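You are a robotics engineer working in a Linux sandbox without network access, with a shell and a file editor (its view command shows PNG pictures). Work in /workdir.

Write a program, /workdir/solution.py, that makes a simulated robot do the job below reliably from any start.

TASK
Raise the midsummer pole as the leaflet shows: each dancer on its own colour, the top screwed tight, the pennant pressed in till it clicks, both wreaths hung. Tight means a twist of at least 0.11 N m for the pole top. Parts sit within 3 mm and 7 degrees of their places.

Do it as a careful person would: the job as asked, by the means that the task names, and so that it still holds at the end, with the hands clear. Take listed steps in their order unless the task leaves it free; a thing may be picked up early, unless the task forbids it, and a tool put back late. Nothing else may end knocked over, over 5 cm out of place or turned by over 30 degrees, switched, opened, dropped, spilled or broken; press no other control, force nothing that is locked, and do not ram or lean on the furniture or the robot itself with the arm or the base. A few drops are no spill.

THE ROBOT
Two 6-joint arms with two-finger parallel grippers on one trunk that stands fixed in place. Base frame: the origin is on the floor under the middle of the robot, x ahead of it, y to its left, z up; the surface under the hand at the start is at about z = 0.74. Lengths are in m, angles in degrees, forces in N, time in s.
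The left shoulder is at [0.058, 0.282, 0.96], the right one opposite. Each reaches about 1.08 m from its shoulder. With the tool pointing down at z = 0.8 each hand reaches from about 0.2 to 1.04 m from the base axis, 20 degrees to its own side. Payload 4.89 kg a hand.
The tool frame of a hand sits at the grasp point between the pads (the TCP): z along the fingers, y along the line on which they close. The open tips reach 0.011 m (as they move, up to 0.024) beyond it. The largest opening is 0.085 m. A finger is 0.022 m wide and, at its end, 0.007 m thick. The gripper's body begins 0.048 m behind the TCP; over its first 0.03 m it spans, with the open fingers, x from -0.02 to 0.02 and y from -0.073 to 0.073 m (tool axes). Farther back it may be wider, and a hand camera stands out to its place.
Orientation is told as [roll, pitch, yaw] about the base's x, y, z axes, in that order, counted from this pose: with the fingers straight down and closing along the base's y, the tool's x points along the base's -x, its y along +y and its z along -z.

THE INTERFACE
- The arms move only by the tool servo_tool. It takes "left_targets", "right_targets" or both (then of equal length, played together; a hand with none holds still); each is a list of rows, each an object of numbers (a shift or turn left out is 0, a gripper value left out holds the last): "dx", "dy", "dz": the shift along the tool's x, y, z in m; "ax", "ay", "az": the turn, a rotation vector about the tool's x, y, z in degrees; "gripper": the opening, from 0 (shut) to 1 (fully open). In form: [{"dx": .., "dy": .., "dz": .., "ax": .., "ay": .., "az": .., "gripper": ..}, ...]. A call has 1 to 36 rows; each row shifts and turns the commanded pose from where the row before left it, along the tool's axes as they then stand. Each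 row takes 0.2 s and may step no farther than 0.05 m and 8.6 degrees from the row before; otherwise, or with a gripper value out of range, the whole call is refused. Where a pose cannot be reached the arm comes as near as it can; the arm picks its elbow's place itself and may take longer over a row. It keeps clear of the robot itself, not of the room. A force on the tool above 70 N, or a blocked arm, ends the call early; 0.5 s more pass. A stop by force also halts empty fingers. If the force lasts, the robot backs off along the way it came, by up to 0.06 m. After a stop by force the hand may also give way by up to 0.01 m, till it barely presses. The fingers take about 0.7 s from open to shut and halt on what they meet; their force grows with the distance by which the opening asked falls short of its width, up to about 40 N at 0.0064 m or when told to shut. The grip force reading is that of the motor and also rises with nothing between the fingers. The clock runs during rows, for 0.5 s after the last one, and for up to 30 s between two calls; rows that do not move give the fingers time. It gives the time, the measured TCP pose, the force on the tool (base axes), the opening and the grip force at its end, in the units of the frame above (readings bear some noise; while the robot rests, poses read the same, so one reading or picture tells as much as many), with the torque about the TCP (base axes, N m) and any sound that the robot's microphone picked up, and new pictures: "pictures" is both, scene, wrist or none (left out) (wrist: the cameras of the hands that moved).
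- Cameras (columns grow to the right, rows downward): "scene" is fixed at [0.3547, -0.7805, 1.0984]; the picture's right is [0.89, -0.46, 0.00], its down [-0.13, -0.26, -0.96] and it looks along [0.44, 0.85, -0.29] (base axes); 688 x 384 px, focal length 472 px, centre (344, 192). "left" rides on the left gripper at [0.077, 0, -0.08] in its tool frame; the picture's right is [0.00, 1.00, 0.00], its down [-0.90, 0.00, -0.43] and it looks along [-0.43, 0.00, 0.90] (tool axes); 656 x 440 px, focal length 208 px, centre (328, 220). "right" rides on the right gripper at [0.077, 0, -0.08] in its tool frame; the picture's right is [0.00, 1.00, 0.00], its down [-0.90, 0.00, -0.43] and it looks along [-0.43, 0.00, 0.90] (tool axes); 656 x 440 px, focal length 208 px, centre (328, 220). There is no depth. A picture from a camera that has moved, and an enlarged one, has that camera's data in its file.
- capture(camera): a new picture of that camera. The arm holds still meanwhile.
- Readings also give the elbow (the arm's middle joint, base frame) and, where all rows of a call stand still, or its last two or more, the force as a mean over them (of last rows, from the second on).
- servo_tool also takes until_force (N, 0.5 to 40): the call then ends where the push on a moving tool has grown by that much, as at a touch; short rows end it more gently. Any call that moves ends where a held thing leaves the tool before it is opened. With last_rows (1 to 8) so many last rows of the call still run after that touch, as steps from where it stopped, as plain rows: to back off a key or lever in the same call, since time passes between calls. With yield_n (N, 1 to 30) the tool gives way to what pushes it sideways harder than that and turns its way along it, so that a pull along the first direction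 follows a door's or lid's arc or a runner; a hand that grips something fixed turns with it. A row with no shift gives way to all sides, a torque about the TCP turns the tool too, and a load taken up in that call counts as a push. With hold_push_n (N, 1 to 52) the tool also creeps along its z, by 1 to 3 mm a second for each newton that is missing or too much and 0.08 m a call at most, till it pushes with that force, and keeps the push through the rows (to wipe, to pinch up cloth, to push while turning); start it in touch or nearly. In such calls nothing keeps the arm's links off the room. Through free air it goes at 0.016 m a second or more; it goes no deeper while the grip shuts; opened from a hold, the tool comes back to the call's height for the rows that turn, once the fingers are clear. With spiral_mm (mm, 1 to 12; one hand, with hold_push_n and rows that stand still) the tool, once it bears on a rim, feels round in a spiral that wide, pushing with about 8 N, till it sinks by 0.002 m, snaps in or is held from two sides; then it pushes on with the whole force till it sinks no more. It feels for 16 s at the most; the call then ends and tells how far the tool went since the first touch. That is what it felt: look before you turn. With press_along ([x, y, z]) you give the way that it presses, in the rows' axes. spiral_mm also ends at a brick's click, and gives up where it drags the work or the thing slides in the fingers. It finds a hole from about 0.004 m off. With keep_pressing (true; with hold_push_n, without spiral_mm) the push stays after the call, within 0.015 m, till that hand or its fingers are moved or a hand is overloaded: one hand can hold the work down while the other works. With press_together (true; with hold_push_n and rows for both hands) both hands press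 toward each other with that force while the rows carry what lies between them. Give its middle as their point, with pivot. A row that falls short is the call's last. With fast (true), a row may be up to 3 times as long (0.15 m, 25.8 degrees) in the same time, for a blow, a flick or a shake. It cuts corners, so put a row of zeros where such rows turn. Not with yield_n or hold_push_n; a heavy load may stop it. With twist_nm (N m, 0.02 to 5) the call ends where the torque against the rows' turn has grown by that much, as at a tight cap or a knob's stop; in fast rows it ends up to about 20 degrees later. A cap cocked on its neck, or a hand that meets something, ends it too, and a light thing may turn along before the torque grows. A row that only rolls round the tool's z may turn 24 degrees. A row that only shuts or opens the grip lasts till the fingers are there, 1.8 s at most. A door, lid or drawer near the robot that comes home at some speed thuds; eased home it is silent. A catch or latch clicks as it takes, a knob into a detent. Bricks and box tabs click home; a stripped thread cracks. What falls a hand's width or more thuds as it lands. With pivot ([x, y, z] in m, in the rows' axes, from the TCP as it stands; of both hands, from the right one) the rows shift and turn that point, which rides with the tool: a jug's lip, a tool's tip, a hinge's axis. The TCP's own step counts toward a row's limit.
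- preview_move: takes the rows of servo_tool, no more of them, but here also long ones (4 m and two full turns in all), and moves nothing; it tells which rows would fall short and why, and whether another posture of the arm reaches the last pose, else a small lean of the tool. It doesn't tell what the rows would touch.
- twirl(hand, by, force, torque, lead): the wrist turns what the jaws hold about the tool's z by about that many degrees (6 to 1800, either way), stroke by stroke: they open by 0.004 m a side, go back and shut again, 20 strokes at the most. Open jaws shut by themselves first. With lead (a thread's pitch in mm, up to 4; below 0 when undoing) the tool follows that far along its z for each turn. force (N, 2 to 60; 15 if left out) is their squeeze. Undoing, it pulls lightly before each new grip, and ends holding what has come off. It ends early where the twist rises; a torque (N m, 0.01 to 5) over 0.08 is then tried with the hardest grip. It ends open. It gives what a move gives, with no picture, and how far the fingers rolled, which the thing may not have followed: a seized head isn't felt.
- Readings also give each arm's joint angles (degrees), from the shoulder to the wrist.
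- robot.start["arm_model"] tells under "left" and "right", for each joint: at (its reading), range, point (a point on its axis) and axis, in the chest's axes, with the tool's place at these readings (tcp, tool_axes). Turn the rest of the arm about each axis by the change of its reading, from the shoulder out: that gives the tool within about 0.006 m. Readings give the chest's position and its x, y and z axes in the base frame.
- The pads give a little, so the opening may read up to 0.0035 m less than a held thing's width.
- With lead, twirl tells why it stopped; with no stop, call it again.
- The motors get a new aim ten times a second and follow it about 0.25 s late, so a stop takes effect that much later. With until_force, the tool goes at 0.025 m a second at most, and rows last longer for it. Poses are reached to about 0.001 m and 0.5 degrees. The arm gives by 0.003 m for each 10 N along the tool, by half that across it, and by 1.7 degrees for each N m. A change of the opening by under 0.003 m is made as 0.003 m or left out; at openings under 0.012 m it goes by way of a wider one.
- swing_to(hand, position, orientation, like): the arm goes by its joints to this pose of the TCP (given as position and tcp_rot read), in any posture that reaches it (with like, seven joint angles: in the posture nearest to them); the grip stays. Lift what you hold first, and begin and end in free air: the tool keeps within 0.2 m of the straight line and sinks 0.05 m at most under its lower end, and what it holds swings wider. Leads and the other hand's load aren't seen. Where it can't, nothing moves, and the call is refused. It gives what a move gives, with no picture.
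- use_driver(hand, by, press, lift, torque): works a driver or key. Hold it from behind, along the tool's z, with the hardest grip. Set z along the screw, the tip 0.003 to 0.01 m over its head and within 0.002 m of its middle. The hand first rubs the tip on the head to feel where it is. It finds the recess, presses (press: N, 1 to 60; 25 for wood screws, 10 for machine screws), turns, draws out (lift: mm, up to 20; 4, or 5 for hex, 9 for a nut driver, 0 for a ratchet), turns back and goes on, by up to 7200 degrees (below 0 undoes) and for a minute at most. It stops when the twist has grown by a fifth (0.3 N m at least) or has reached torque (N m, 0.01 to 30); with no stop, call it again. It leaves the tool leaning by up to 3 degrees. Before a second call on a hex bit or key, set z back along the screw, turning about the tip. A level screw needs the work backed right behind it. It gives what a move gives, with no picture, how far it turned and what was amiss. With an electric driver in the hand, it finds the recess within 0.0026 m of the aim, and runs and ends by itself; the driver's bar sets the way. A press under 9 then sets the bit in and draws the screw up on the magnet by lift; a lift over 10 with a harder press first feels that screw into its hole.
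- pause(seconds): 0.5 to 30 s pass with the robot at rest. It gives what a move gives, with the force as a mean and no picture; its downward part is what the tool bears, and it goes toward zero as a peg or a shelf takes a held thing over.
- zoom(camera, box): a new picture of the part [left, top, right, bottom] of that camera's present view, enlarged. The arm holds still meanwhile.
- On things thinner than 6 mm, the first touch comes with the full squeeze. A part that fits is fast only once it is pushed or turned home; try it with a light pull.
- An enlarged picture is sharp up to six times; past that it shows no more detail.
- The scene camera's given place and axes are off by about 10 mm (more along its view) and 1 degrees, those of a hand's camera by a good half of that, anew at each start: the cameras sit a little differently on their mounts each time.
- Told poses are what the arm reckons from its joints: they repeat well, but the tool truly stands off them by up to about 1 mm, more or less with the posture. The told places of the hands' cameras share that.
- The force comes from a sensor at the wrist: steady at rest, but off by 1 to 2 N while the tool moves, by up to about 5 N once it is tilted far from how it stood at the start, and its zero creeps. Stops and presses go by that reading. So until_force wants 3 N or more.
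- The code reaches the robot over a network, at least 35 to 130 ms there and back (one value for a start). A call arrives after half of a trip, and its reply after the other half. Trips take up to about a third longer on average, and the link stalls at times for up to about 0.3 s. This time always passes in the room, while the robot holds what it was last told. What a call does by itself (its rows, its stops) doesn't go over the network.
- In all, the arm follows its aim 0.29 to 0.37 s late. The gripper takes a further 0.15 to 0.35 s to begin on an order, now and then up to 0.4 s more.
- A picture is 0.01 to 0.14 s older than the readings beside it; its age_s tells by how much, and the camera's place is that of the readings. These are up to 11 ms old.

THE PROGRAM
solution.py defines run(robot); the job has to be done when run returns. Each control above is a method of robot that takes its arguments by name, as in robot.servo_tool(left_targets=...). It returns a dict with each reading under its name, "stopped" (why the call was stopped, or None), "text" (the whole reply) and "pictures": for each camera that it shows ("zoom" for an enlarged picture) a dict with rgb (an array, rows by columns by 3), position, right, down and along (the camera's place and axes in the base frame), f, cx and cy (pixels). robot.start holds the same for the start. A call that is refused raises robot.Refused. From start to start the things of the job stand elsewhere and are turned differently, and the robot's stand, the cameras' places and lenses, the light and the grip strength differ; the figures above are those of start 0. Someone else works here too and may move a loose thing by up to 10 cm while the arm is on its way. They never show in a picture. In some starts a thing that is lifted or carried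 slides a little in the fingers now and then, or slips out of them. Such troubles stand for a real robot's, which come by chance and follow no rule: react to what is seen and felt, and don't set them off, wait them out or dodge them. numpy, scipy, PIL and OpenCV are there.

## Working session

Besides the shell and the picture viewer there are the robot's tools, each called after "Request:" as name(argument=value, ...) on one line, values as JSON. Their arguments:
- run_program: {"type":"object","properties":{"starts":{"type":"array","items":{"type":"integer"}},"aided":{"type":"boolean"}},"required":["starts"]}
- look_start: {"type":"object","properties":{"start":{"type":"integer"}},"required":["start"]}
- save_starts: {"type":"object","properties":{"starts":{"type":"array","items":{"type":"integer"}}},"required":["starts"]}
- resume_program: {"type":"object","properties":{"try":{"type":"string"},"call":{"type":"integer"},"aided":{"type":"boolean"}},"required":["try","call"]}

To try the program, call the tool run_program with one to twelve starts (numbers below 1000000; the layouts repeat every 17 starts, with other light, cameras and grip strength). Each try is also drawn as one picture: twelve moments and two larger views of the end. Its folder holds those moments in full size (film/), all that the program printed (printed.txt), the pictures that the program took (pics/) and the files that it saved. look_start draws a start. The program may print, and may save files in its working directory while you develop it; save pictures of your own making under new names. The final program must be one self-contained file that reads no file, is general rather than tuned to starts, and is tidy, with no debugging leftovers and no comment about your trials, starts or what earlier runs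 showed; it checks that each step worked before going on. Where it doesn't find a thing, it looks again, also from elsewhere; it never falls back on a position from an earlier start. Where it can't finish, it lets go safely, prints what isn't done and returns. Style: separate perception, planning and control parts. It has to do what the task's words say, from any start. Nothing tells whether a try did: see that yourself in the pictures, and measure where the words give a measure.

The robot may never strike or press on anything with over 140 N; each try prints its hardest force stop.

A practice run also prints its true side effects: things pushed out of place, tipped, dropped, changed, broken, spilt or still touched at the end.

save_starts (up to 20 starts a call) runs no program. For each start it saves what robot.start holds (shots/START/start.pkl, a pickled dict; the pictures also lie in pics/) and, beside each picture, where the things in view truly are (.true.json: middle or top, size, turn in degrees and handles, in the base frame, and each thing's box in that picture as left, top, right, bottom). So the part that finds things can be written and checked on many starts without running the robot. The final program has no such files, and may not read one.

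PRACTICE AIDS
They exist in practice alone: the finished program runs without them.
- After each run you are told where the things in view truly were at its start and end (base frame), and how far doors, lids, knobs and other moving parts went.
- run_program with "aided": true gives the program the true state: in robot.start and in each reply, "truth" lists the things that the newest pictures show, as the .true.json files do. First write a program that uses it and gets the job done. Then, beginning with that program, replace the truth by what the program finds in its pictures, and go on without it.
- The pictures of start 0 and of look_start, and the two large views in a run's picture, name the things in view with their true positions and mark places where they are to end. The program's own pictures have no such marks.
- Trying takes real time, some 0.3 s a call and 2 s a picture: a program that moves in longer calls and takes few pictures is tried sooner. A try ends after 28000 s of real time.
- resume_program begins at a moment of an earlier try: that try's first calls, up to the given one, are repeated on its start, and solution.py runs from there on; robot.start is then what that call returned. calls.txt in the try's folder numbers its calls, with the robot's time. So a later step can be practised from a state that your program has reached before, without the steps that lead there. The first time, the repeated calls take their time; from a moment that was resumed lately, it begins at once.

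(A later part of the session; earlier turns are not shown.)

```bash
cd /workdir; cat src/e_plan.py
```

```text
# =============================================================================
# PLANNING: what the arms reach, where they pass freely, how each part is carried
# =============================================================================
SIDES = {"left": 1, "right": -1}
UPPER_ARM, FOREARM, WRIST_ASIDE, WRIST, HAND = 0.425, 0.392, 0.134, 0.1, 0.242
JOINT_RANGES = np.array([(-110, 110), (-60, 105), (14, 150), (-55, 265), (-62, 62), (-171, 171)])
LINK_RADII = np.array([0.06, 0.06, 0.058, 0.05])        # with a margin
CORNERS = np.array(list(itertools.product((0, 1), repeat=3)))
OPEN = 0.085
ROOMY, TIGHT = 0.009, 0.0008                            # clearance on the way, and at the work itself

Carry = namedtuple("Carry", "cost side grip goal spare")    # spare: how much wider than the part the fingers open


def other_side(side):
    return "left" if side == "right" else "right"


def shoulder(side):
    return np.array([0.06, 0.42 * SIDES[side], 0.96])


def joints_for(side, tool):
    """The joint angles for a tool pose, or None if it is out of easy reach."""
    along = tool[:3, 2]
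    wrist = tool[:3, 3] - HAND * along - shoulder(side)
    if norm(wrist[:2]) < 0.2:
        return None
    swing = heading(wrist) + np.degrees(np.arcsin(SIDES[side] * WRIST_ASIDE / norm(wrist[:2])))
    ahead, aside = level(swing), level(swing + 90)
    cock, lean = np.arcsin(np.clip(along @ aside, -1, 1)), np.arctan2(along @ ahead, -along[2])
    out, up = wrist @ ahead - WRIST * np.cos(lean), wrist[2] - WRIST * np.sin(lean)
    bend = np.arccos(np.clip((out ** 2 + up ** 2 - UPPER_ARM ** 2 - FOREARM ** 2) / (2 * UPPER_ARM * FOREARM), -1, 1))
    lift = np.arctan2(out, up) - np.arctan2(FOREARM * np.sin(bend), UPPER_ARM + FOREARM * np.cos(bend))
    link = np.cos(lean) * ahead + np.sin(lean) * Z
    roll = np.arctan2(link @ tool[:3, 1], -link @ tool[:3, 0])
    joints = np.r_[swing, np.degrees([lift, bend, lift + bend + lean, cock, roll])]
    return joints if ((joints > JOINT_RANGES[:, 0]) & (joints < JOINT_RANGES[:, 1])).all() else None


def arm_at(side, joints):
    """The tool's pose at these joint angles, and the two ends of each link near it."""
    swing, lift, bend, pitch, cock, roll = joints
    plane = turn(Z, swing)
    elbow = shoulder(side) + UPPER_ARM * plane @ turn(Y, lift)[:, 2]
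    knuckle = elbow + FOREARM * plane @ turn(Y, lift + bend)[:, 2]
    wrist_axes = plane @ turn(Y, lift + bend - pitch)
    link, inward = wrist_axes[:, 0], -SIDES[side] * plane[:, 1]
    bracket = knuckle + WRIST_ASIDE * inward
    wrist = bracket + WRIST * link
    rot = wrist_axes @ turn(X, cock) @ DOWN @ turn(Z, roll)
    links = [(elbow, knuckle), (knuckle - 0.02 * inward, bracket), (bracket - 0.01 * link, wrist),
             (wrist - 0.015 * rot[:, 2], wrist + 0.09 * rot[:, 2])]
    return pose(wrist + HAND * rot[:, 2], rot), np.array(links)


def hand_boxes(width):
    """The half of the hand on the tool's +y side, as (low corner, high corner) of boxes."""
    half, tip = width / 2, tip_reach(width)
    return np.array([
        [(-0.011, half, tip - 0.037), (0.011, half + 0.007, tip)],
        [(-0.011, half, tip - 0.037), (0.011, half + 0.0135, tip - 0.005)],
        [(-0.018, half, tip - 0.050), (0.018, half + 0.024, tip - 0.030)],
        [(-0.020, half, -0.062), (0.020, half + 0.034, tip - 0.038)],
        [(-0.021, 0, -0.100), (0.021, 0.076, -0.052)],
        [(-0.040, 0, -0.150), (0.040, 0.042, -0.075)],
        [(0.030, 0, -0.128), (0.101, 0.026, -0.079)],
        [(-0.059, 0, -0.124), (0.0, 0.021, -0.082)]])


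def box_points(boxes):
    """The corners of each box of the hand, and of its mirror image."""
    points = (boxes[:, :1] + CORNERS * (boxes[:, 1:] - boxes[:, :1])).reshape(-1, 3)
    return np.vstack([points, points * (1, -1, 1)])


def parked(side):
    return pose((0.55, 0.42 * SIDES[side], 1.12), tool_axes(0, 10))


class Scene:
    """Where the things are believed to be."""

    def __init__(self):
        self.frames = {}
        self.fitted = []            # the parts that sit in their places
        self.finished = set()       # those of them that have had their last touch: turned, tightened or pressed
        self.failures = []          # the grips that have been tried in vain
        self.stays = {side: parked(side) for side in SIDES}     # where each hand is while the other works
        self.table, self.edge = 0.74, 0.6
        self.rooms = {}

    def forget(self, name):
        """Gives up the place of a thing, and of all that sits on it."""
        self.frames.pop(name, None)
        self.fitted, self.finished = [other for other in self.fitted if other != name], self.finished - {name}
        for other in self.fitted:
            if PARTS[other].parent == name:
                self.forget(other)

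    def in_rack(self, name):
        return name in ("pole", "pennant") and self.frames[name][2, 2] > 0.9 and not self.near_seat(name)

    def has_seat(self, name):
        return PARTS[name].parent in ["foot"] + self.fitted

    def near_seat(self, name):
        return self.has_seat(name) and gap(self.frames[name], self.seats(name)[0][0])[0] < 0.025

    def others(self, *names):
        return [(PARTS[name].model, frame) for name, frame in self.frames.items() if name not in names]

    def room(self, side, *left_out):
        """The free space for that arm; it is worked out anew only when something has changed."""
        frames = [frame for _, frame in self.others(*left_out)] + [self.stays[other_side(side)]]
        key = side, self.table, np.round(frames, 4).tobytes()
        if key not in self.rooms:
            if len(self.rooms) > 40:
                self.rooms.clear()
            self.rooms[key] = Room(self, side, left_out)
        return self.rooms[key]

    def seats(self, name):
        """The poses in which a part sits in its place, and the direction in which it goes there."""
        part = PARTS[name]
        parent = self.frames[part.parent]
        if name == "pennant":
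            parent = pose(parent[:3, 3], axes_from(parent[:3, 2], self.frames["foot"][:3, 1]))
        if name in WREATHS and parent[1, 0] * SIDES[name.split()[0]] < 0:
            parent = parent @ pose(rot=turn(Z, 180))
        return [parent @ part.seat @ twin for twin in part.twins], -parent[:3, 0 if name in WREATHS else 2]

    def copy(self):
        scene = Scene()
        vars(scene).update(vars(self), frames=dict(self.frames), fitted=list(self.fitted), stays=dict(self.stays))
        return scene

    def before(self, name):
        """The scene as it will be when it is this part's turn."""
        scene = self.copy()
        for earlier in ORDER[:ORDER.index(name)] * (name not in DANCERS):
            if earlier not in scene.fitted:
                scene.frames[earlier] = scene.seats(earlier)[0][0]
                scene.fitted.append(earlier)
        return scene

    def move_foot(self, frame):
        """Puts the foot there, with all that sits on it."""
        change = frame @ inverse(self.frames["foot"])
        for name in ["foot"] + self.fitted:
            self.frames[name] = change @ self.frames[name]


class Room:
    """The free space for one arm, with some things left out of account."""

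    def __init__(self, scene, side, left_out):
        self.side, self.table, self.edge = side, scene.table, scene.edge
        clouds = [(apply(frame, model.cloud), model.grain) for model, frame in scene.others(*left_out)]
        tool = scene.stays[other_side(side)]
        clouds.append((apply(tool, box_points(hand_boxes(0.02))), 0.012))
        joints = joints_for(other_side(side), tool)
        if joints is not None:
            clouds += [(np.linspace(*ends, 8), 0.05) for ends in arm_at(other_side(side), joints)[1]]
        self.tree = cKDTree(np.vstack([points for points, _ in clouds]))
        self.points = np.ascontiguousarray(self.tree.data.T, np.float32)
        self.radii = np.concatenate([np.full(len(points), radius, np.float32) for points, radius in clouds])
        self.costs = {}

    def ball_gap(self, middles, radius):
        distances, nearest = self.tree.query(middles, distance_upper_bound=np.max(radius) + 0.06)
        return (distances - radius - self.radii[nearest % len(self.radii)]).min()

    def gaps(self, joints, width, load=None):
        """How far arm, hand and load (points in the tool's frame) stay from the things, and from the table."""
        tool, links = arm_at(self.side, joints)
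        boxes = hand_boxes(width)
        local = np.float32(tool[:3, :3].T) @ (self.points - np.float32(tool[:3, 3:]))
        local[1] = np.abs(local[1])
        near = np.flatnonzero((local[1] < 0.095) & (np.abs(local[0] - 0.02) < 0.1) & (np.abs(local[2] + 0.06) < 0.11))
        local, (low, high) = local[:, None, near], np.float32(boxes.transpose(1, 2, 0)[..., None])
        outside = np.maximum(np.maximum(low - local, local - high), 0) ** 2
        things = (np.sqrt((outside[0] + outside[1] + outside[2]).min(axis=0)) - self.radii[near]).min(initial=0.02)
        balls = np.vstack([links[0, 0] + np.arange(0.3, 1, 0.1)[:, None] * (links[0, 1] - links[0, 0]),
                           *(links[1:, 0] + share * (links[1:, 1] - links[1:, 0]) for share in (0, 0.25, 0.5, 0.75, 1))])
        radii = np.r_[np.full(7, LINK_RADII[0]), np.tile(LINK_RADII[1:], 5)]
        things = min(things, self.ball_gap(balls, radii))
        over = np.maximum([self.edge - balls[:, 0], balls[:, 2] - self.table], 0)
        table = min((np.hypot(*over) - radii).min(), apply(tool, box_points(boxes))[:, 2].min() - self.table)
        if load is not None:
            load = apply(tool, load)
            things, table = min(things, self.ball_gap(load, 0.002)), min(table, load[:, 2].min() - self.table)
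        return things, table

    def cost(self, tool, width):
        """How unwelcome a pose is for work: inf if it is out of reach or touches something."""
        if tool[2, 2] > 0.2 or tool[2, 3] < self.table:
            return np.inf
        key = (np.round(tool[:3], 4) + 0.0).tobytes(), width
        if key not in self.costs:
            joints = joints_for(self.side, tool)
            things, table = (0, 0) if joints is None else self.gaps(joints, width)
            self.costs[key] = np.inf
            if min(things, table) > TIGHT:
                slack = np.minimum(joints - JOINT_RANGES[:, 0], JOINT_RANGES[:, 1] - joints)
                self.costs[key] = (4 * max(0, 1 - things / 0.012) ** 2 + 2 * (np.maximum(0, 1 - slack / 18) ** 2).sum()
                                   + abs(joints[5]) / 300)
        return self.costs[key]

    def cost_along(self, tool, shift, width):
        """The worst cost on a straight move from that pose."""
        worst = 0.0
        for share in (0, 1, 0.3, 0.6):
            worst = max(worst, self.cost(shifted(tool, share * shift), width)) if worst < np.inf else worst
        return worst

    def reachable(self, tool):
        """Joint angles for the pose, drawn toward the shoulder as far as need be."""
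        inward = unit((shoulder(self.side) - tool[:3, 3]) * (1, 1, 0))
        options = (joints_for(self.side, shifted(tool, pull * inward)) for pull in np.arange(0, 0.3, 0.02))
        return next((joints for joints in options if joints is not None), None)

    def leg(self, start, end, width, load, margin):
        """Joint angles, closely spaced, that take the TCP about straight from start to end; None if that is not free."""
        knots = [start, end]
        for _ in range(2):
            for index in range(len(knots) - 1, 0, -1):
                middle = (knots[index - 1] + knots[index]) / 2
                places = [arm_at(self.side, joints)[0][:3, 3] for joints in knots[index - 1:index + 1]]
                better = joints_for(self.side, pose(np.mean(places, axis=0), arm_at(self.side, middle)[0][:3, :3]))
                knots.insert(index, middle if better is None or np.abs(better - middle).max() > 30 else better)
                if min(self.gaps(knots[index], width, load)) < margin:
                    return None
        moved, turning = gap(arm_at(self.side, start)[0], arm_at(self.side, end)[0])
        count = int(max(moved + 0.002 * turning, 0.002 * abs(end[5] - start[5])) / 0.045) + 1
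        way = [a + (b - a) * step / count for a, b in zip(knots, knots[1:]) for step in range(1, count + 1)]
        return way if all(min(self.gaps(joints, width, load)) > margin for joints in way) else None

    def route(self, start, goal, width, load=None, floor=0.08):
        """A low, free way between two poses, as a few legs, each a list of poses; None if there is none."""
        ends = self.reachable(start), joints_for(self.side, goal)
        if ends[0] is None or ends[1] is None:
            return None
        margins = [min(ROOMY, min(self.gaps(joints, width, load)) - MM) for joints in ends]
        margin = max(min(margins), 0.004)

        @functools.lru_cache(None)
        def way_out(end, height, step):
            tool = (start, goal)[end]
            via = self.reachable(shifted(tool, np.r_[step, max(height - tool[2, 3], 0)]))
            return None if via is None else self.leg(ends[end], via, width, load, margins[end])

        def effort(option):
            nearest = min(start[0, 3] + option[1][0], goal[0, 3] + option[2][0])
            off_table = load is not None and nearest < self.edge + 0.05
            return option[0] + norm(option[1]) + norm(option[2]) + 0.3 * off_table

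        def ways_across(first, last):
            """Straight over; or first, while turning, to a corner that lies beside the last pose."""
            yield [self.leg(first, last, width, load, margin)]
            here, there = (arm_at(self.side, joints)[0] for joints in (first, last))
            corner = self.reachable(shifted(there, 0.9 * (here[1, 3] - there[1, 3]) * Y))
            final = None if corner is None else self.leg(corner, last, width, load, margin)
            yield [final and self.leg(first, corner, width, load, margin), final]

        low, high = sorted(tool[2, 3] + max(0, floor - self.gaps(joints, width, load)[1])
                           for tool, joints in zip((start, goal), ends))
        heights = [low, (low + high) / 2] + [high + rise for rise in (0, 0.02, 0.045, 0.08, 0.12, 0.17, 0.23, 0.3)]
        steps = [(0, 0), (-0.04, 0), (-0.16, 0)] + [tuple(0.07 * level(angle)[:2]) for angle in range(0, 360, 45)]
        for height, first, last in sorted(itertools.product(heights, steps, steps), key=effort):
            out, back = way_out(0, height, first), way_out(1, height, last)
            for across in ways_across(out[-1], back[-1]) if out and back else ():
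                if all(across):
                    return [[arm_at(self.side, joints)[0] for joints in leg]
                            for leg in (out, *across, back[-2::-1] + [ends[1]])]
        return None


def stand_off(name, grip):
    """How far the hand must draw back for its fingers to be well clear of the part."""
    behind = tip_reach(grip.width) - apply(inverse(grip.tool), PARTS[name].model.points)[:, 2]
    return float(np.clip(behind.max() + 0.014, 0.05, 0.085))


def lift_for(name):
    return PARTS[name].entry + 0.016 if name in ("pole", "pennant", "crossbar") else 0.03


def hover_for(name):
    """How far before its seat a part first halts: over the heads of the dancers, if it goes on the foot."""
    part = PARTS[name]
    return 0.086 - part.seat[2, 3] if part.parent == "foot" else part.entry + 0.025


def attempt_of(name, side, grip):
    return name, side, grip.tool.tobytes()


def taking_cost(room, name, frame, grip, lift=0.0):
    """The cost of taking a part by that grip, and the spare opening with which to come."""
    tool = frame @ grip.tool
    cost = room.cost_along(tool, lift * Z, grip.width)
    if cost == np.inf:
        return cost, 0.0
    back = -stand_off(name, grip) * tool[:3, 2]
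    return min((max(cost, room.cost_along(tool, back, min(grip.width + spare, OPEN))) + extra, spare)
               for spare, extra in ((0.016, 0), (0.008, 0.7)))


def putting_cost(room, name, goal, way, grip, hover):
    tool = goal @ grip.tool
    cost = room.cost_along(tool, -hover * way, grip.width)
    if cost == np.inf:
        return cost
    return max(cost, room.cost_along(tool, -stand_off(name, grip) * tool[:3, 2], min(grip.width + 0.008, OPEN)))


def best_carry(scene, name, frame, goals, limit):
    """The best way to take a part from frame, in a single grip, to one of the goals (None: to its seat)."""
    part, seated, best = PARTS[name], goals is None, None
    goals, way = scene.seats(name) if seated else (goals, -Z)
    grips, hover = (part.grips, hover_for(name)) if seated else (part.grips + part.spare_grips, 0.025)
    for side in SIDES:
        taking = scene.room(side, name, part.parent if scene.near_seat(name) else name)
        putting = scene.room(side, name, part.parent if seated else name)
        across = max(0.0, -2.0 * SIDES[side] * (frame[1, 3] + goals[0][1, 3]))
        for grip in sorted(grips, key=lambda grip: grip.cost):
            if grip.cost + across >= limit:
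                break
            cost, spare = taking_cost(taking, name, frame, grip, lift_for(name))
            cost += grip.cost + across + 1.5 * scene.failures.count(attempt_of(name, side, grip))
            for goal in goals:
                if cost < limit:
                    total = cost + putting_cost(putting, name, goal, way, grip, hover) + gap(frame, goal)[1] / 400
                    if total < limit:
                        best, limit = Carry(total, side, grip, goal, spare), total
    return best


def carry_home(scene, name, frame=None, limit=12.0):
    """The best way to take a part to its place in a single grip, when its turn has come."""
    scene = scene.before(name)
    frame = scene.frames[name] if frame is None else frame
    return best_carry(scene, name, frame, None, limit)


def free_spots(scene, name, site):
    """Places on the table, well clear of all else and of the foot's site, the handiest first."""
    taken = cKDTree(np.vstack([apply(frame, model.cloud)[:, :2] for model, frame in scene.others(name)]))
    spots = np.array(list(itertools.product(scene.edge + np.arange(0.08, 0.27, 0.03), np.arange(-0.3, 0.4, 0.03))))
    free = np.minimum(taken.query(spots)[0], np.linalg.norm(spots - site[:2], axis=1) - 0.11) - PARTS[name].model.radius
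    merit = 8 * np.minimum(free, 0.05) - np.abs(spots[:, 0] - site[0]) - 0.7 * np.abs(spots[:, 1] - site[1])
    merit -= 0.3 * np.linalg.norm(spots - scene.frames[name][:2, 3], axis=1)
    kept = []
    for index in np.argsort(-merit):
        if free[index] > 0.015 and all(norm(spots[index] - spot[:2]) > 0.07 for spot in kept):
            kept.append(np.r_[spots[index], scene.table])
    return kept


def carry_aside(scene, name, site=None):
    """A way to set a part down where it is easily taken on to its place, or, given a site, off the foot's way."""
    part, frame = PARTS[name], scene.frames[name]
    best = None
    if scene.in_rack(name):
        return None
    for rank, spot in enumerate(free_spots(scene, name, scene.frames["foot"][:3, 3] if site is None else site)[:6]):
        choices = [[pose(spot) @ resting(part.model) @ twin for twin in part.twins]] * part.round
        if frame[2, 2] < 0.9 or not part.round:
            choices += [[pose(spot) @ spin @ resting(part.model, frame[:3, :3])] for spin in spins(12)]
        for goals in choices:
            limit = (best.cost if best else 16.0) - 0.5 * rank
            first = best_carry(scene, name, frame, goals, limit)
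            then = first and (carry_home(scene, name, first.goal, limit - first.cost) if site is None else first)
            if then:
                best = first._replace(cost=first.cost + then.cost + 0.5 * rank)
    return best


def free_release(scene, side, name, tool, held):
    """A pose at which the held part, as it hangs, is a little over a free spot of the table."""
    then = scene.copy()
    then.frames[name] = tool @ held
    for spot in free_spots(then, name, scene.frames["foot"][:3, 3]):
        there = pose(spot + 0.02 * Z) @ resting(PARTS[name].model, then.frames[name][:3, :3]) @ inverse(held)
        for rise in (0, 0.02, 0.04):
            if scene.room(side).cost(shifted(there, rise * Z), OPEN / 2) < np.inf:
                return shifted(there, rise * Z)
    return parked(side)


def site_cost(scene, frame):
    """How ill a pose of the foot suits the work: the hands must reach over it, with the crossbar facing them."""
    place = frame[:3, 3]
    near, far = sorted(SIDES, key=lambda side: norm(shoulder(side) - scene.frames["rack"][:3, 3]))
    reach = max(norm((place - shoulder(near))[:2]) - 0.78, norm((place - shoulder(far))[:2]) - 0.83)
    askew = abs(wrap(heading(frame[:3, 0]) - 90, 180))
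    if reach > 0.035 or askew > 31 or not 0.105 < place[0] - scene.edge < 0.19:
        return np.inf
    return (max(reach, 0) / 0.03) ** 2 + (askew / 30) ** 2 + (max(0, scene.edge + 0.125 - place[0]) / 0.025) ** 2


def plan_site(scene):
    """Where to slide the foot, and the loose parts that are in the way of that."""
    frame, options = scene.frames["foot"], []
    clouds = {name: apply(there, PARTS[name].model.cloud)[::4, :2] for name, there in scene.frames.items()
              if name not in ["foot"] + scene.fitted}
    yaws = sorted(heading(frame[:3, 0]) + wrap(yaw - heading(frame[:3, 0]), 180) for yaw in range(60, 121, 10))
    for x, y in itertools.product(scene.edge + np.arange(0.11, 0.19, 0.01), np.arange(-0.2, 0.2, 0.01)):
        sites = [pose((x, y, frame[2, 3]), turn(Z, yaw)) for yaw in yaws]
        cost, site = min(((site_cost(scene, site) + gap(frame, site)[1] / 90, site) for site in sites),
                         key=lambda option: option[0])
        if cost < np.inf:
            way = cKDTree(np.linspace(frame[:2, 3], (x, y), 12))
            blockers = [name for name, cloud in clouds.items() if way.query(cloud)[0].min() < 0.075 + 0.008]
            for name, cloud in clouds.items():
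                wanted = 0.09 if name in FIXTURES else 0.03
                cost += 2 * np.clip(1 - (np.linalg.norm(cloud - (x, y), axis=1).min() - 0.075) / wanted, 0, 1) ** 2
            if not set(blockers) & {*FIXTURES, "pole", "pennant"}:
                options.append((cost + 6 * gap(frame, site)[0] + 3 * len(blockers), site, blockers))
    best = np.inf, None, []
    for cost, site, blockers in sorted(options, key=lambda option: option[0])[:60]:
        if cost < best[0]:
            then = scene.copy()
            then.move_foot(site)
            for name in {"pole", "pennant"} - set(scene.fitted):
                cost += max(0, (carry_home(then, name, limit=7) or [20])[0] - 3.3)
            best = min(best, (cost, site, blockers), key=lambda option: option[0])
    return best[1:]


def best_slide(scene, site):
    """The best hand and grip with which to slide the foot to the site: by two free pegs, or by the pole."""
    frame, options = scene.frames["foot"], []
    name, grips = ("pole", POLE_HOLDS) if "pole" in scene.fitted else ("foot", PARTS["foot"].grips)
    for side in SIDES:
        room = scene.room(side, "foot", name)
        for grip in grips:
            cost, spare = taking_cost(room, name, scene.frames[name], grip)
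            tool, joints = inverse(frame) @ scene.frames[name] @ grip.tool, []
            if cost < np.inf:
                way = [between(frame, site, share) @ tool for share in np.linspace(0, 1, 8)]
                cost += max(room.cost(step, min(grip.width + spare, OPEN)) for step in way)
                joints = [joints_for(side, step) for step in way]
            if cost < np.inf and np.abs(np.diff(joints, axis=0)).max() < 90:
                options.append(Carry(cost + grip.cost, side, grip, site, spare))
    return min(options, key=lambda carry: carry.cost, default=None)


def rolled(side, tool, roll):
    """The pose turned about its own z, so that the last joint stands at that angle; None if it is out of reach."""
    joints = joints_for(side, tool)
    joints = joints_for(side, tool @ pose(rot=turn(Z, 90))) if joints is None else joints
    return None if joints is None else arm_at(side, np.r_[joints[:5], roll])[0]


def best_screwing(scene):
    """The best hold on the pole that leaves the other hand free to turn the top; None if there is none."""
    tool, options = scene.frames["top"] @ SCREW_GRIP.tool, []
    for side in SIDES:
        room = scene.room(other_side(side), "pole")
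        holds = [(*taking_cost(room, "pole", scene.frames["pole"], grip), grip) for grip in POLE_HOLDS]
        turning = [rolled(side, tool, roll) for roll in range(-150, 151, 30)]
        for cost, spare, grip in sorted(holds, key=lambda hold: hold[0] + hold[2].cost)[:4]:
            if cost < np.inf and turning[0] is not None:
                then = scene.copy()
                then.stays[other_side(side)] = scene.frames["pole"] @ grip.tool
                free = then.room(side, "top", "pole", "crossbar")
                cost += grip.cost + max(free.cost_along(step, stand_off("top", SCREW_GRIP) * Z, 0.034) for step in turning)
                options.append(Carry(cost, other_side(side), grip, scene.frames["pole"], spare))
    return min((carry for carry in options if carry.cost < np.inf), key=lambda carry: carry.cost, default=None)


def best_press(scene, place):
    """The hand, and its pose, with which to press down at that place."""
    options = [(side, pose(place, tool_axes(yaw))) for side in SIDES for yaw in range(-90, 91, 30)]
    return min(options, key=lambda option: scene.room(option[0], "pennant").cost_along(option[1], 0.03 * Z, 0.03))


def outlook(scene, side, x, y, yaw):
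    """A free pose, high over that place or near it, from which to look at the table; None if there is none."""
    tools = (pose((x - back, y, z), tool_axes(yaw, 16)) for back in (0, 0.05, 0.1) for z in (1.1, 1.15))
    return next((tool for tool in tools if scene.room(side).cost_along(tool, -0.01 * Z, OPEN) < 2.5), None)


def viewpoint(point, yaw, lean, roll, distance):
    """A tool pose that shows the point clear of the fingers, looking along that yaw and lean, rolled about the ray."""
    ray = turn(Z, yaw) @ turn(Y, -lean) @ -Z
    rot = turn(ray, roll) @ tool_axes(yaw, lean - 13)
    return pose(point - distance * ray - rot @ CAMERA[:3, 3], rot)


def calibration_poses(scene, side, count=7):
    """Free poses that show the foot from directions as different as may be, in the order of the wrist's roll."""
    point, room, options = scene.frames["foot"][:3, 3], scene.room(side), []
    for yaw, lean, roll in itertools.product((0, 35, -35), (5, 18, 30, 42), range(-135, 136, 45)):
        tools = (viewpoint(point, heading(point - shoulder(side)) + yaw, lean, roll, distance)
                 for distance in np.arange(0.31, 0.5, 0.02))
        options += itertools.islice((tool for tool in tools if room.cost(shifted(tool, -0.01 * Z), OPEN) < 1.2), 1)
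    chosen = options[:1]
    while len(chosen) < min(count, len(options)):
        chosen.append(max(options, key=lambda tool: min(gap(tool, other)[1] + 2 * angle_between(tool[2, :3], other[2, :3])
                                                        for other in chosen)))
    return sorted(chosen, key=lambda tool: joints_for(side, tool)[5])
```

```bash
cd /workdir; cat src/c2_table.py src/d2_sight.py src/c_parts.py
```

```text
# =============================================================================
# THE PARTS: how each lies about, how it may be held, and where it belongs
# =============================================================================
Grip = namedtuple("Grip", "tool width cost point")      # tool pose and point of touch, both in the part's frame
TIP_GAP = 0.0015                                        # between a finger's corner and what lies under it


def grips_at(point, closing, approach, width, depth, cost, aside=0.0):
    """The two grips, camera to either side, whose tips reach depth beyond the point."""
    place = point + approach * (depth - tip_reach(width)) + aside * np.cross(closing, approach)
    return [Grip(pose(place, axes_from(approach, way * closing)), width, cost, point) for way in (1, -1)]


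def flat_grips(point, closing, down, width, floor, tilts, cost=0.0):
    """Grips, tilted about the closing line, on a part whose point lies only floor above the ground."""
    grips = []
    for tilt in tilts:
        aside, slant = np.clip(0.00025 * tilt, -0.005, 0.005), np.radians(abs(tilt))
        depth = (floor - TIP_GAP - (0.011 - abs(aside)) * np.sin(slant)) / np.cos(slant)
        grips += grips_at(point, closing, turn(closing, tilt) @ down, width, depth, cost + abs(tilt) / 10, aside)
    return grips


def round_grips(width, ways, count=12, first=0.0):
    """Grips from all round on a turned part; ways lists (tilt from its axis, height, depth, cost)."""
    grips = []
    for (tilt, height, depth, cost), index in itertools.product(ways, range(count)):
        closing = level(first + 360 * index / count)
        both = grips_at(height * Z, closing, turn(closing, tilt) @ -Z, width, depth, cost)
        grips += both if tilt else both[:1]
    return grips


def end_grips(length):
    """Grips by both ends on a turned part that lies on its side."""
    return flat_grips(length / 2 * Z, Z, turn(Y, -3) @ X, length, 0.0105, (0, 15, -15, 30, -30, 45, -45), 2)


def resting(model, rot=np.eye(3), lift=0.0):
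    """The model, so turned, with its middle over the origin and its lowest point at lift."""
    middle = rot @ model.centre
    return pose((-middle[0], -middle[1], lift - (model.points @ rot[2]).min()), rot)


def spins(count):
    return [pose(rot=turn(Z, 360 * index / count)) for index in range(count)]


class Part:
    """What is known of a thing beforehand."""

    def __init__(self, model, key):
        self.model = model
        self.key = key                  # the paint by which it is sought
        self.laid = [resting(model)]    # how it is laid out for the job
        self.fallen = []                # how else it may come to lie
        self.grips = []                 # by which it can be fitted
        self.spare_grips = []           # by which it can only be moved about
        self.twins = spins(1)           # the turns that leave it the same
        self.looks = spins(1)           # those of them that change its pattern
        self.parent, self.seat = None, None
        self.entry = 0.0                # the length of the straight move into its seat

    @property
    def round(self):
        return len(self.twins) > 4

    def lying(self, slope, angles=(0,)):
        return [resting(self.model, turn(Y, slope) @ turn(Z, angle)) for angle in angles]

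    def squared(self, frame):
        """A round part's pose, spun so that its y is level; it is that to which its grips refer."""
        if not self.round:
            return frame
        return pose(frame[:3, 3], axes_from(frame[:3, 2], Y if abs(frame[2, 2]) > 0.9 else np.cross(Z, frame[:3, 2])))

    def nearest(self, frame, goal):
        """Of the poses that are the same as goal for this part, the one that is turned least from frame."""
        if self.round:
            return pose(goal[:3, 3], turn_onto(frame[:3, 2], goal[:3, 2]) @ frame[:3, :3])
        return min((goal @ twin for twin in self.twins), key=lambda same: gap(frame, same)[1])


def foot_part():
    part = Part(foot_model(), "purple")
    pegs = [PEG_RING * level(angle) + (FOOT_TOP + 0.006) * Z for angle in PEG_ANGLES]
    for a, b in zip(pegs, pegs[1:] + pegs[:1]):
        part.grips += flat_grips((a + b) / 2, unit(b - a), -Z, 0.0701, 0.006, (0, 10, -10, 20, -20))
    return part


def dancer_part(colour, angle):
    part = Part(dancer_model(colour), "skin" if colour == "white" else colour)
    part.fallen, part.twins = part.lying(92), spins(12)
    part.grips = round_grips(0.0228, ((0, 0.017, 0.0094, 0), (15, 0.017, 0.008, 0.7), (30, 0.017, 0.007, 1.5),
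                                      (45, 0.013, 0.003, 3)))
    part.spare_grips = end_grips(0.052) + round_grips(0.0228, ((70, 0.016, 0.005, 2), (90, 0.016, 0.009, 1)))
    part.spare_grips += round_grips(0.0228, ((38, 0.02, 0.008, 3), (46, 0.022, 0.008, 3.5), (55, 0.022, 0.008, 4)), 24)
    part.parent, part.seat, part.entry = "foot", pose(PEG_RING * level(angle) + FOOT_TOP * Z), PEG_TOP - FOOT_TOP
    return part


def pole_part():
    part = Part(pole_model(), "brass")
    part.laid, part.fallen, part.twins = [resting(part.model, lift=0.0065)], part.lying(90, (0, 45, 90, 135)), spins(2)
    part.grips = round_grips(0.0204, ((0, 0.143, 0.0174, 0), (20, 0.143, 0.012, 1.5), (45, 0.135, 0.0015, 4),
                                      (70, 0.135, 0.005, 4), (90, 0.135, 0.008, 4)), 16, 11.25)
    part.parent, part.seat, part.entry = "foot", pose((FOOT_TOP - TENON) * Z), TENON
    return part


def crossbar_part():
    part = Part(crossbar_model(), "brass")
    part.twins, tilts = spins(2), (0, 15, -15, 30, -30)
    part.grips = flat_grips(0.006 * Z, Y, -Z, 0.0199, 0.0055, tilts)
    for along in (0.03, -0.03, 0.05, -0.05):
        part.spare_grips += flat_grips(0.006 * Z + along * X, Y, -Z, 0.0199, 0.0055, tilts, 40 * abs(along))
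    part.parent, part.seat, part.entry = "pole", pose(SHOULDER * Z), STUD_TOP - SHOULDER
    return part


def top_part():
    part = Part(top_model(), "brass")
    part.laid, part.fallen = part.lying(94, (0, 60, 120)), [resting(part.model)]
    part.twins, part.looks = spins(12), spins(6)[:3]
    part.grips = round_grips(0.0259, ((0, 0.012, 0.0074, 0), (20, 0.012, 0.006, 1), (48, 0.012, 0.0035, 2),
                                      (66, 0.013, 0.006, 2), (86, 0.014, 0.009, 2)))
    part.spare_grips = end_grips(TOP_HEIGHT) + round_grips(0.0259, ((106, 0.013, 0.006, 2), (126, 0.012, 0.004, 3)))
    height = SHOULDER + BAR_THICK + THREAD_START
    part.parent, part.seat, part.entry = "pole", pose(height * Z), STUD_TOP - height
    return part


def pennant_part():
    part = Part(pennant_model(), "blue")
    part.laid = [resting(part.model, lift=0.005)]
    part.grips = flat_grips(0.04 * Z, Y, -Z, 0.006, 0.0185, (0, 15, -15))
    part.parent, part.seat, part.entry = "top", pose((TOP_HEIGHT - SOCKET) * Z), SOCKET
    return part


def wreath_part():
    part = Part(wreath_model(), "yellow")
    part.laid, part.twins = [resting(part.model, turn(X, 86), -0.0015)], spins(2)
    for bore in (X, -X):
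        down, middle = turn(bore, -4) @ np.cross(Z, bore), np.zeros(3)
        part.grips += flat_grips(middle, bore, down, 0.056, 0.006, (0, -10, -20))
        for angle in (0, 22.5, -22.5, 45, -45):
            part.spare_grips += flat_grips(middle, turn(down, angle) @ bore, down, 0.056, 0.006,
                                           (0, 10, -10, 20, -20), abs(angle) / 45)
        for angle in range(45, 316, 45):
            out = turn(down, angle) @ np.cross(bore, down)
            part.spare_grips += flat_grips(0.0212 * out, out, down, 0.0135, 0.006, (0, 15, -15, 28, -28), 2)
    part.parent, part.seat = "crossbar", pose((HOOK, 0, BAR_THICK / 2 - 0.0007 - EYE))
    part.entry = PIN_END - HOOK + 0.004
    return part


FIXTURES = {"leaflet": Part(leaflet_model(), "green"), "rack": Part(rack_model(), "brown"),
            "stand": Part(stand_model(), "brown"), "feeder": Part(feeder_model(), "slate")}
DANCERS = {colour + " dancer": dancer_part(colour, angle) for colour, angle in zip(COLOURS, PEG_ANGLES)}
WREATHS = dict.fromkeys(("left wreath", "right wreath"), wreath_part())
PARTS = {**FIXTURES, "foot": foot_part(), **DANCERS, "pole": pole_part(), "crossbar": crossbar_part(),
         "top": top_part(), "pennant": pennant_part(), **WREATHS}
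ORDER = [name for name, part in PARTS.items() if part.parent]
POLE_HOLDS = round_grips(0.0204, ((70, 0.115, 0.0124, 0), (58, 0.112, 0.0124, 1)), 16, 11.25)
SCREW_GRIP = PARTS["top"].grips[0]


# =============================================================================
# PERCEPTION: the hand cameras' mounts, and where the things are
# =============================================================================
CAMERA = pose((0.0765, 0, -0.08), axes_from((-0.4292, 0, 0.9032), (-0.9032, 0, -0.4292)))   # as built, tool frame
SEARCH_ORDER = [*FIXTURES, "foot", *list(DANCERS)[:-1], "crossbar", *WREATHS, "pole", "pennant", "top", "white dancer"]
COARSE, FINE = (0.012, 0.006, 0.003, 0.0015, 0.0008, 0.0005), (0.003, 0.0015, 0.0008, 0.0005)

# How far a pose may be off: three shifts and three turns.
ON_LEVEL = (0.005, 0.005, 0.0001, 0.2, 0.2, 6)      # lying on the table (base axes)
KEYED = (0.002, 0.002, 0.0001, 0.7, 0.7, 0.02)      # standing in a square hole (base axes)
IN_SEAT = (0.002, 0.002, 0.0001, 0.7, 0.7, 2)       # fitted (base axes)
ANYHOW = (0.006, 0.006, 0.006, 8, 8, 8)
FIRM = (0.0015, 0.001, 0.0003, 1, 0.3, 3)           # held as it was taken (tool axes)
SLID = (0.006, 0.001, 0.006, 1, 12, 1)              # moved between the pads (tool axes)


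def merit_of(found):
    return np.nan_to_num(found.score) + found.support


def screened(views, scene, *left_out):
    """The views, told which of the known things may stand in the way."""
    for view in views:
        view.screens = view.in_hand + scene.others(*left_out)
    return views


def fit_part(views, name, frame, spread, reaches=COARSE[1:], axes=np.eye(3), pivot=None):
    """Fits a part's pose; a round one keeps its spin, whichever way its pattern faces."""
    part = PARTS[name]
    spin = 40.0 * (len(part.looks) > 1)
    found = max((fit(views, part.model, frame @ look, spread, reaches, axes, pivot, spin) for look in part.looks),
                key=merit_of)
    found.frame = part.nearest(frame, found.frame)
    return found


def region(low, high):
    return lambda points: ((points[:, :2] > low) & (points[:, :2] < high)).all(axis=1)


def around(place, distance):
    return region(place[:2] - distance, place[:2] + distance)


def find(views, scene, name, allowed, fallen=False):
    """Seeks a thing that lies about, within the allowed region. Gives its Fit, or None."""
    part, large = PARTS[name], name in FIXTURES
    rests = [shifted(rest, scene.table * Z) for rest in part.laid + part.fallen * fallen]
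    entries = search(views, part.model, rests, part.key, allowed, 0.007 if large else 0.003)
    if large and name != "rack":
        return Fit(entries[0][1], 1.0, entries[0][0]) if entries and entries[0][0] > 0.35 else None
    fits = [fit_part(views, name, frame, ON_LEVEL, COARSE[1:4]) for score, frame in entries[:5] if score > 0.25]
    best = max(fits, key=merit_of, default=None)
    if best is None or merit_of(best) < 0.7:
        return None
    if name == "pole" and best.frame[2, 2] > 0.9 and "rack" in scene.frames:
        place = np.r_[apply(best.frame, part.model.centre)[:2], rests[0][2, 3]]
        best = fit_part(views, name, pose(place, scene.frames["rack"][:3, :3]), KEYED, COARSE[1:4])
    best.frame = part.squared(best.frame)
    return best


def find_seated(views, scene, name):
    """The part's Fit if the views show it in its place, else None."""
    seat = scene.seats(name)[0][0]
    if not resemblance(screened(views, scene, name), PARTS[name].model, seat) > 0.25:
        return None
    found = fit_part(views, name, seat, KEYED if name == "pole" else IN_SEAT)
    return found if found.score > 0.6 and found.support > 0.4 and gap(found.frame, seat)[0] < 0.005 else None


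def looks_gone(views, scene, name):
    """Whether the views show plainly that a thing is not where it is believed to be."""
    part = PARTS[name]
    views = screened(views, scene, name)
    if not resemblance(views, part.model, scene.frames[name]) < 0.4:
        return False
    found = fit_part(views, name, scene.frames[name], ON_LEVEL, COARSE[1:4])
    return merit_of(found) < 0.55 or gap(found.frame, scene.frames[name])[0] > 0.006


def calibrate(sightings, foot):
    """A camera's mount and the foot's pose, from pairs of a tool pose and the foot's pose as that camera saw it.

    Also gives the largest miss that is left."""
    def solved(x):
        return CAMERA @ pose(x[:3] * MM, turn(x[3:6])), pose(foot[:3, 3] + x[6:9] * MM, turn(Z, x[9]) @ foot[:3, :3])

    def misses(x):
        mount, frame = solved(x)
        errors = [inverse(frame) @ tool @ mount @ seen for tool, seen in sightings]
        return np.array([np.r_[apply(error, FOOT_TOP * Z) - FOOT_TOP * Z, turn_vector(error[:3, :3])]
                         for error in errors])

    def weighed(x):
        return np.r_[(misses(x) / np.repeat([0.0004, 0.15], 3)).ravel(), x[:6] / np.repeat([8, 0.8], 3), x[8] / 3]

    x = least_squares(weighed, np.zeros(10), loss="soft_l1").x
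    return (*solved(x), np.linalg.norm(misses(x)[:, :3], axis=1).max())


def pose_in_hand(view, name, frame, touch):
    """Fits a held part, which may have slid or swung about the point where the pads touch it."""
    axes, pivot = view.tool[:3, :3], apply(frame, touch)
    view.gloom, view.screens = 2.0, view.in_hand[:1]
    firm = fit_part([view], name, frame, FIRM[:5] + (0.1 if name == "pole" else FIRM[5],), FINE, axes, pivot)
    if firm.support > 0.8:
        return firm
    slides = [(0, 0), *itertools.product((0, -0.007, 0.007), (-0.004, 0.004, 0.011, 0.018)), (0.014, 0), (-0.014, 0)]
    swings = (0, 5, -5, 12, -12) if name == "pole" else (0, 14, -14)
    rough = [fit([view], PARTS[name].model, shifted(turned(firm.frame, turn(axes[:, 1], swing), pivot), axes @ (x, 0, z)),
                 SLID, (0.005, 0.003, 0.0015), axes, pivot) for (x, z), swing in itertools.product(slides, swings)]
    rough = sorted(rough, key=lambda found: -found.support)[:5]
    slid = max((fit_part([view], name, found.frame, SLID, FINE, axes, pivot) for found in rough),
               key=lambda found: found.support)
    return slid if slid.support > firm.support + 0.08 else firm


class Eye:
    """A hand's camera."""

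    def __init__(self, robot, hand):
        self.robot, self.hand = robot, hand
        self.mount, self.calibrated = CAMERA, False
        self.table_colour = None
        self.lens = View(robot.start["pictures"][hand.side], CAMERA, (1, 1, 1))

    def view(self, box=None):
        """A new picture: the whole, or the box (left, top, right, bottom) of it enlarged."""
        if box is None:
            picture = self.robot.capture(camera=self.hand.side)["pictures"][self.hand.side]
        else:
            picture = self.robot.zoom(camera=self.hand.side, box=[float(side) for side in box])["pictures"]["zoom"]
        if self.table_colour is None:
            self.table_colour = np.median(np.asarray(picture["rgb"])[100:380, 130:530, :3].reshape(-1, 3), axis=0)
        view = View(picture, self.hand.tool @ self.mount, self.table_colour)
        view.side, view.tool = self.hand.side, self.hand.tool
        view.in_hand = [(fingers_model(self.hand.opening), view.tool)]
        if self.hand.holds:
            view.in_hand.append((PARTS[self.hand.holds].model, view.tool @ self.hand.held))
        return view

    def view_of(self, name, frame, margin=0.012):
        """A new picture, enlarged round a thing."""
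        self.lens.camera = self.hand.tool @ self.mount
        pixels, depths = self.lens.project(apply(frame, PARTS[name].model.points))
        pad, size = margin * self.lens.f / max(depths.mean(), 0.05), self.lens.size
        low, high = np.clip([pixels.min(axis=0) - pad, pixels.max(axis=0) + pad], 0, size)
        half = size / 2 * max(((high - low) / size).max(), 1 / 6)
        middle = np.clip((low + high) / 2, half, size - half)
        view = self.view(None if half[0] > 0.47 * size[0] else np.r_[middle - half, middle + half])
        view.gloom = 0.0 if name == "foot" else 0.6
        return view

COLOURS = ("purple", "red", "blue", "yellow", "white")      # in their order round the foot
PEG_RING, PEG_ANGLES, FOOT_TOP, PEG_TOP = 0.053, (18, 90, 162, 234, 306), 0.022, 0.032
TENON, SHOULDER, STUD_TOP = 0.0175, 0.1675, 0.1915          # heights on the pole
BAR_THICK, PIN_START, PIN_END = 0.012, 0.065, 0.0847
HOOK = 0.0723                                               # from the crossbar's middle to a hung eyelet's
TOP_HEIGHT, SOCKET, PENNANT_HEIGHT = 0.0546, 0.016, 0.064
THREAD_START = 0.0037                                       # how far the top stands over its seat before it is turned
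EYE = 0.0353                                                # from a wreath's middle to its eyelet's


def foot_model():
    pieces = [lathe([(0, 0), (75, 0), (75, 19.8), (72.8, 22), (0, 22)], "green", 48),
              block([(8.1, 5.1, 22.05), (0, 0, 22.05)], "dark")]
    for colour, angle in zip(COLOURS, PEG_ANGLES):
        place = PEG_RING / MM * level(angle)
        pieces.append(placed(lathe([(15.05, 22.1), (0, 22.1)], colour, 32), place))
        pieces.append(placed(lathe([(4.2, 22), (4.2, 31), (3, 32.2), (0, 32.2)], "hidden", 8), place))
    return Model(*pieces)


def dancer_model(colour):
    profile = [(0, 0), (11.4, 0), (11.38, 17.2), (11.15, 20), (9.7, 29.9), (5.6, 34.8), (8.4, 38.3), (8.88, 46),
               (4, 52.1), (0, 52.1)]
    return Model(lathe(profile, [colour, colour, "dark", colour, colour] + ["skin"] * 4),
                 placed(torus(7.9, 1.32, "leaf", 16, 6), (0, 0, 48.6)))


def pole_model():
    return Model(block([(0, 0, 0), (7, 4, 0), (7.8, 4.8, 1), (7.8, 4.8, 17.5)], "wood"),
                 lathe([(0, 17.5), (10.5, 17.5), (9.5, 167.5), (0, 167.5)], "wood"),
                 box(6.4, 3.8, 167.5, 177.5, "wood"),
                 lathe([(2.95, 177.5), (2.95, 190.2), (1.9, 191.6), (0, 191.6)], "brass", 12),
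                 *garland((9.9, 20.7), (9.55, 163.1), 2.05, 4))


def crossbar_model():
    pin = lathe([(2.85, 65), (2.85, 78), (4, 82.4), (2.5, 84.7), (0, 84.7)], "brass", 12)
    wood = block([(0, 0, 0), (6.85, 4.3, 0), (63.9, 9, 0), (64.9, 10, 1), (64.9, 10, 11), (63.9, 9, 12),
                  (6.85, 4.3, 12), (0, 0, 12)], ["dark"] + ["green"] * 5 + ["dark"])
    return Model(wood, placed(pin, (0, 0, 6), turn(Y, 90)), placed(pin, (0, 0, 6), turn(Y, -90)))


def top_model():
    profile = [(0, 0), (3, 0), (13, 0), (13, 19.7), (8.6, 26.1), (8.6, 42.7), (10.4, 44.7), (10.4, 53.1), (8.9, 54.6),
               (3.2, 54.6), (0, 54.6)]
    return Model(lathe(profile, ["dark"] + ["wood"] * 4 + ["brass"] * 4 + ["dark"]),
                 *garland((9.2, 25.7), (9, 40.7), 1.75, 1))


def cloth(corners, paint):
    """A flat piece, 2 mm thick, in the x-z plane."""
    middle = np.mean(corners, axis=0)
    rings = [[(x, y, z) for x, z in ring] for ring, y in
             (([middle] * 4, 1), (corners, 1), (corners, -1), ([middle] * 4, -1))]
    return skin_over(rings, paint)


def pennant_model():
    return Model(lathe([(0, 0), (3, 0), (3, 56.8), (4, 60.9), (2.4, 64), (0, 64)], "white", 12),
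                 cloth([(3, 28.5), (52, 41), (52, 42.3), (3, 42.3)], "yellow"),
                 cloth([(3, 42.3), (52, 42.3), (52, 43.6), (3, 57)], "blue"))


def wreath_model():
    """The ring lies in the x-z plane; the eyelet is up, and its bore runs along x."""
    eyelet = lathe([(6.6, -4), (8.2, -4), (8.2, 4), (6.6, 4), (6.6, -4)], "brass", 20)
    pieces = [placed(torus(23.05, 5, "leaf", 16, 8), rot=turn(X, 90)), placed(eyelet, (0, 0, EYE / MM), turn(Y, 90))]
    for index, side in itertools.product(range(8), (90, -90)):
        flower = lathe([(0, 4.1), (3.7, 5.1), (0, 6.1)], "white" if index % 2 else "yellow", 8)
        pieces.append(placed(flower, turn(Y, 45 * index) @ (23.05 * Z), turn(X, side)))
    return Model(*pieces)


def rack_model():
    return Model(box(64, 22, 0, 24, "brown"))


def stand_model():
    pin = lathe([(3, 50), (3, 65), (4, 68), (0, 70)], "brass", 8)
    return Model(box(30, 22, 0, 10, "brown"), box(8, 8, 10, 107, "brown"), box(50, 8, 107, 119, "brown"),
                 placed(pin, (0, 0, 113), turn(Y, 90)), placed(pin, (0, 0, 113), turn(Y, -90)))


def feeder_model():
    return Model(box(60, 54, 0, 74, "slate"), placed(box(38, 57, 74.5, 75.5, "white"), (0, -28, 0)))


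def leaflet_model():
    """The leaning sheet with its large green figures; y points away from the reader."""
    pieces = [placed(box(210, 150, -2, 0, "white"), (0, 150, 0))]
    for x, y, wide, high in ((139, 68, 40, 40), (-160, 194, 36, 21), (20, 33, 30, 16)):
        points, faces, paints = lathe([(1, 0.2), (0, 0.2)], "green")
        pieces.append((points * (wide, high, 1) + (x, y, 0), faces, paints))
    return Model(*[placed(piece, rot=turn(X, 63)) for piece in pieces])


def tip_reach(width):
    """How far the finger tips stand out beyond the TCP at that opening."""
    return np.sqrt(0.057 ** 2 - (width / 2 - 0.005) ** 2) - 0.0325


def fingers_model(width):
    """What the hand puts in its own camera's way (tool frame)."""
    half, tip = width / 2 / MM, tip_reach(width) / MM
    pieces = [box(20, 45, -110, -47, "hidden")]
    for side in (1, -1):
        pieces.append(placed(box(11, 6.5, tip - 37, tip, "hidden"), (0, side * (half + 6.5), 0)))
        pieces.append(placed(box(16, 17, -90, tip - 35, "hidden"), (0, side * (half + 17), 0)))
    return Model(*pieces)
```

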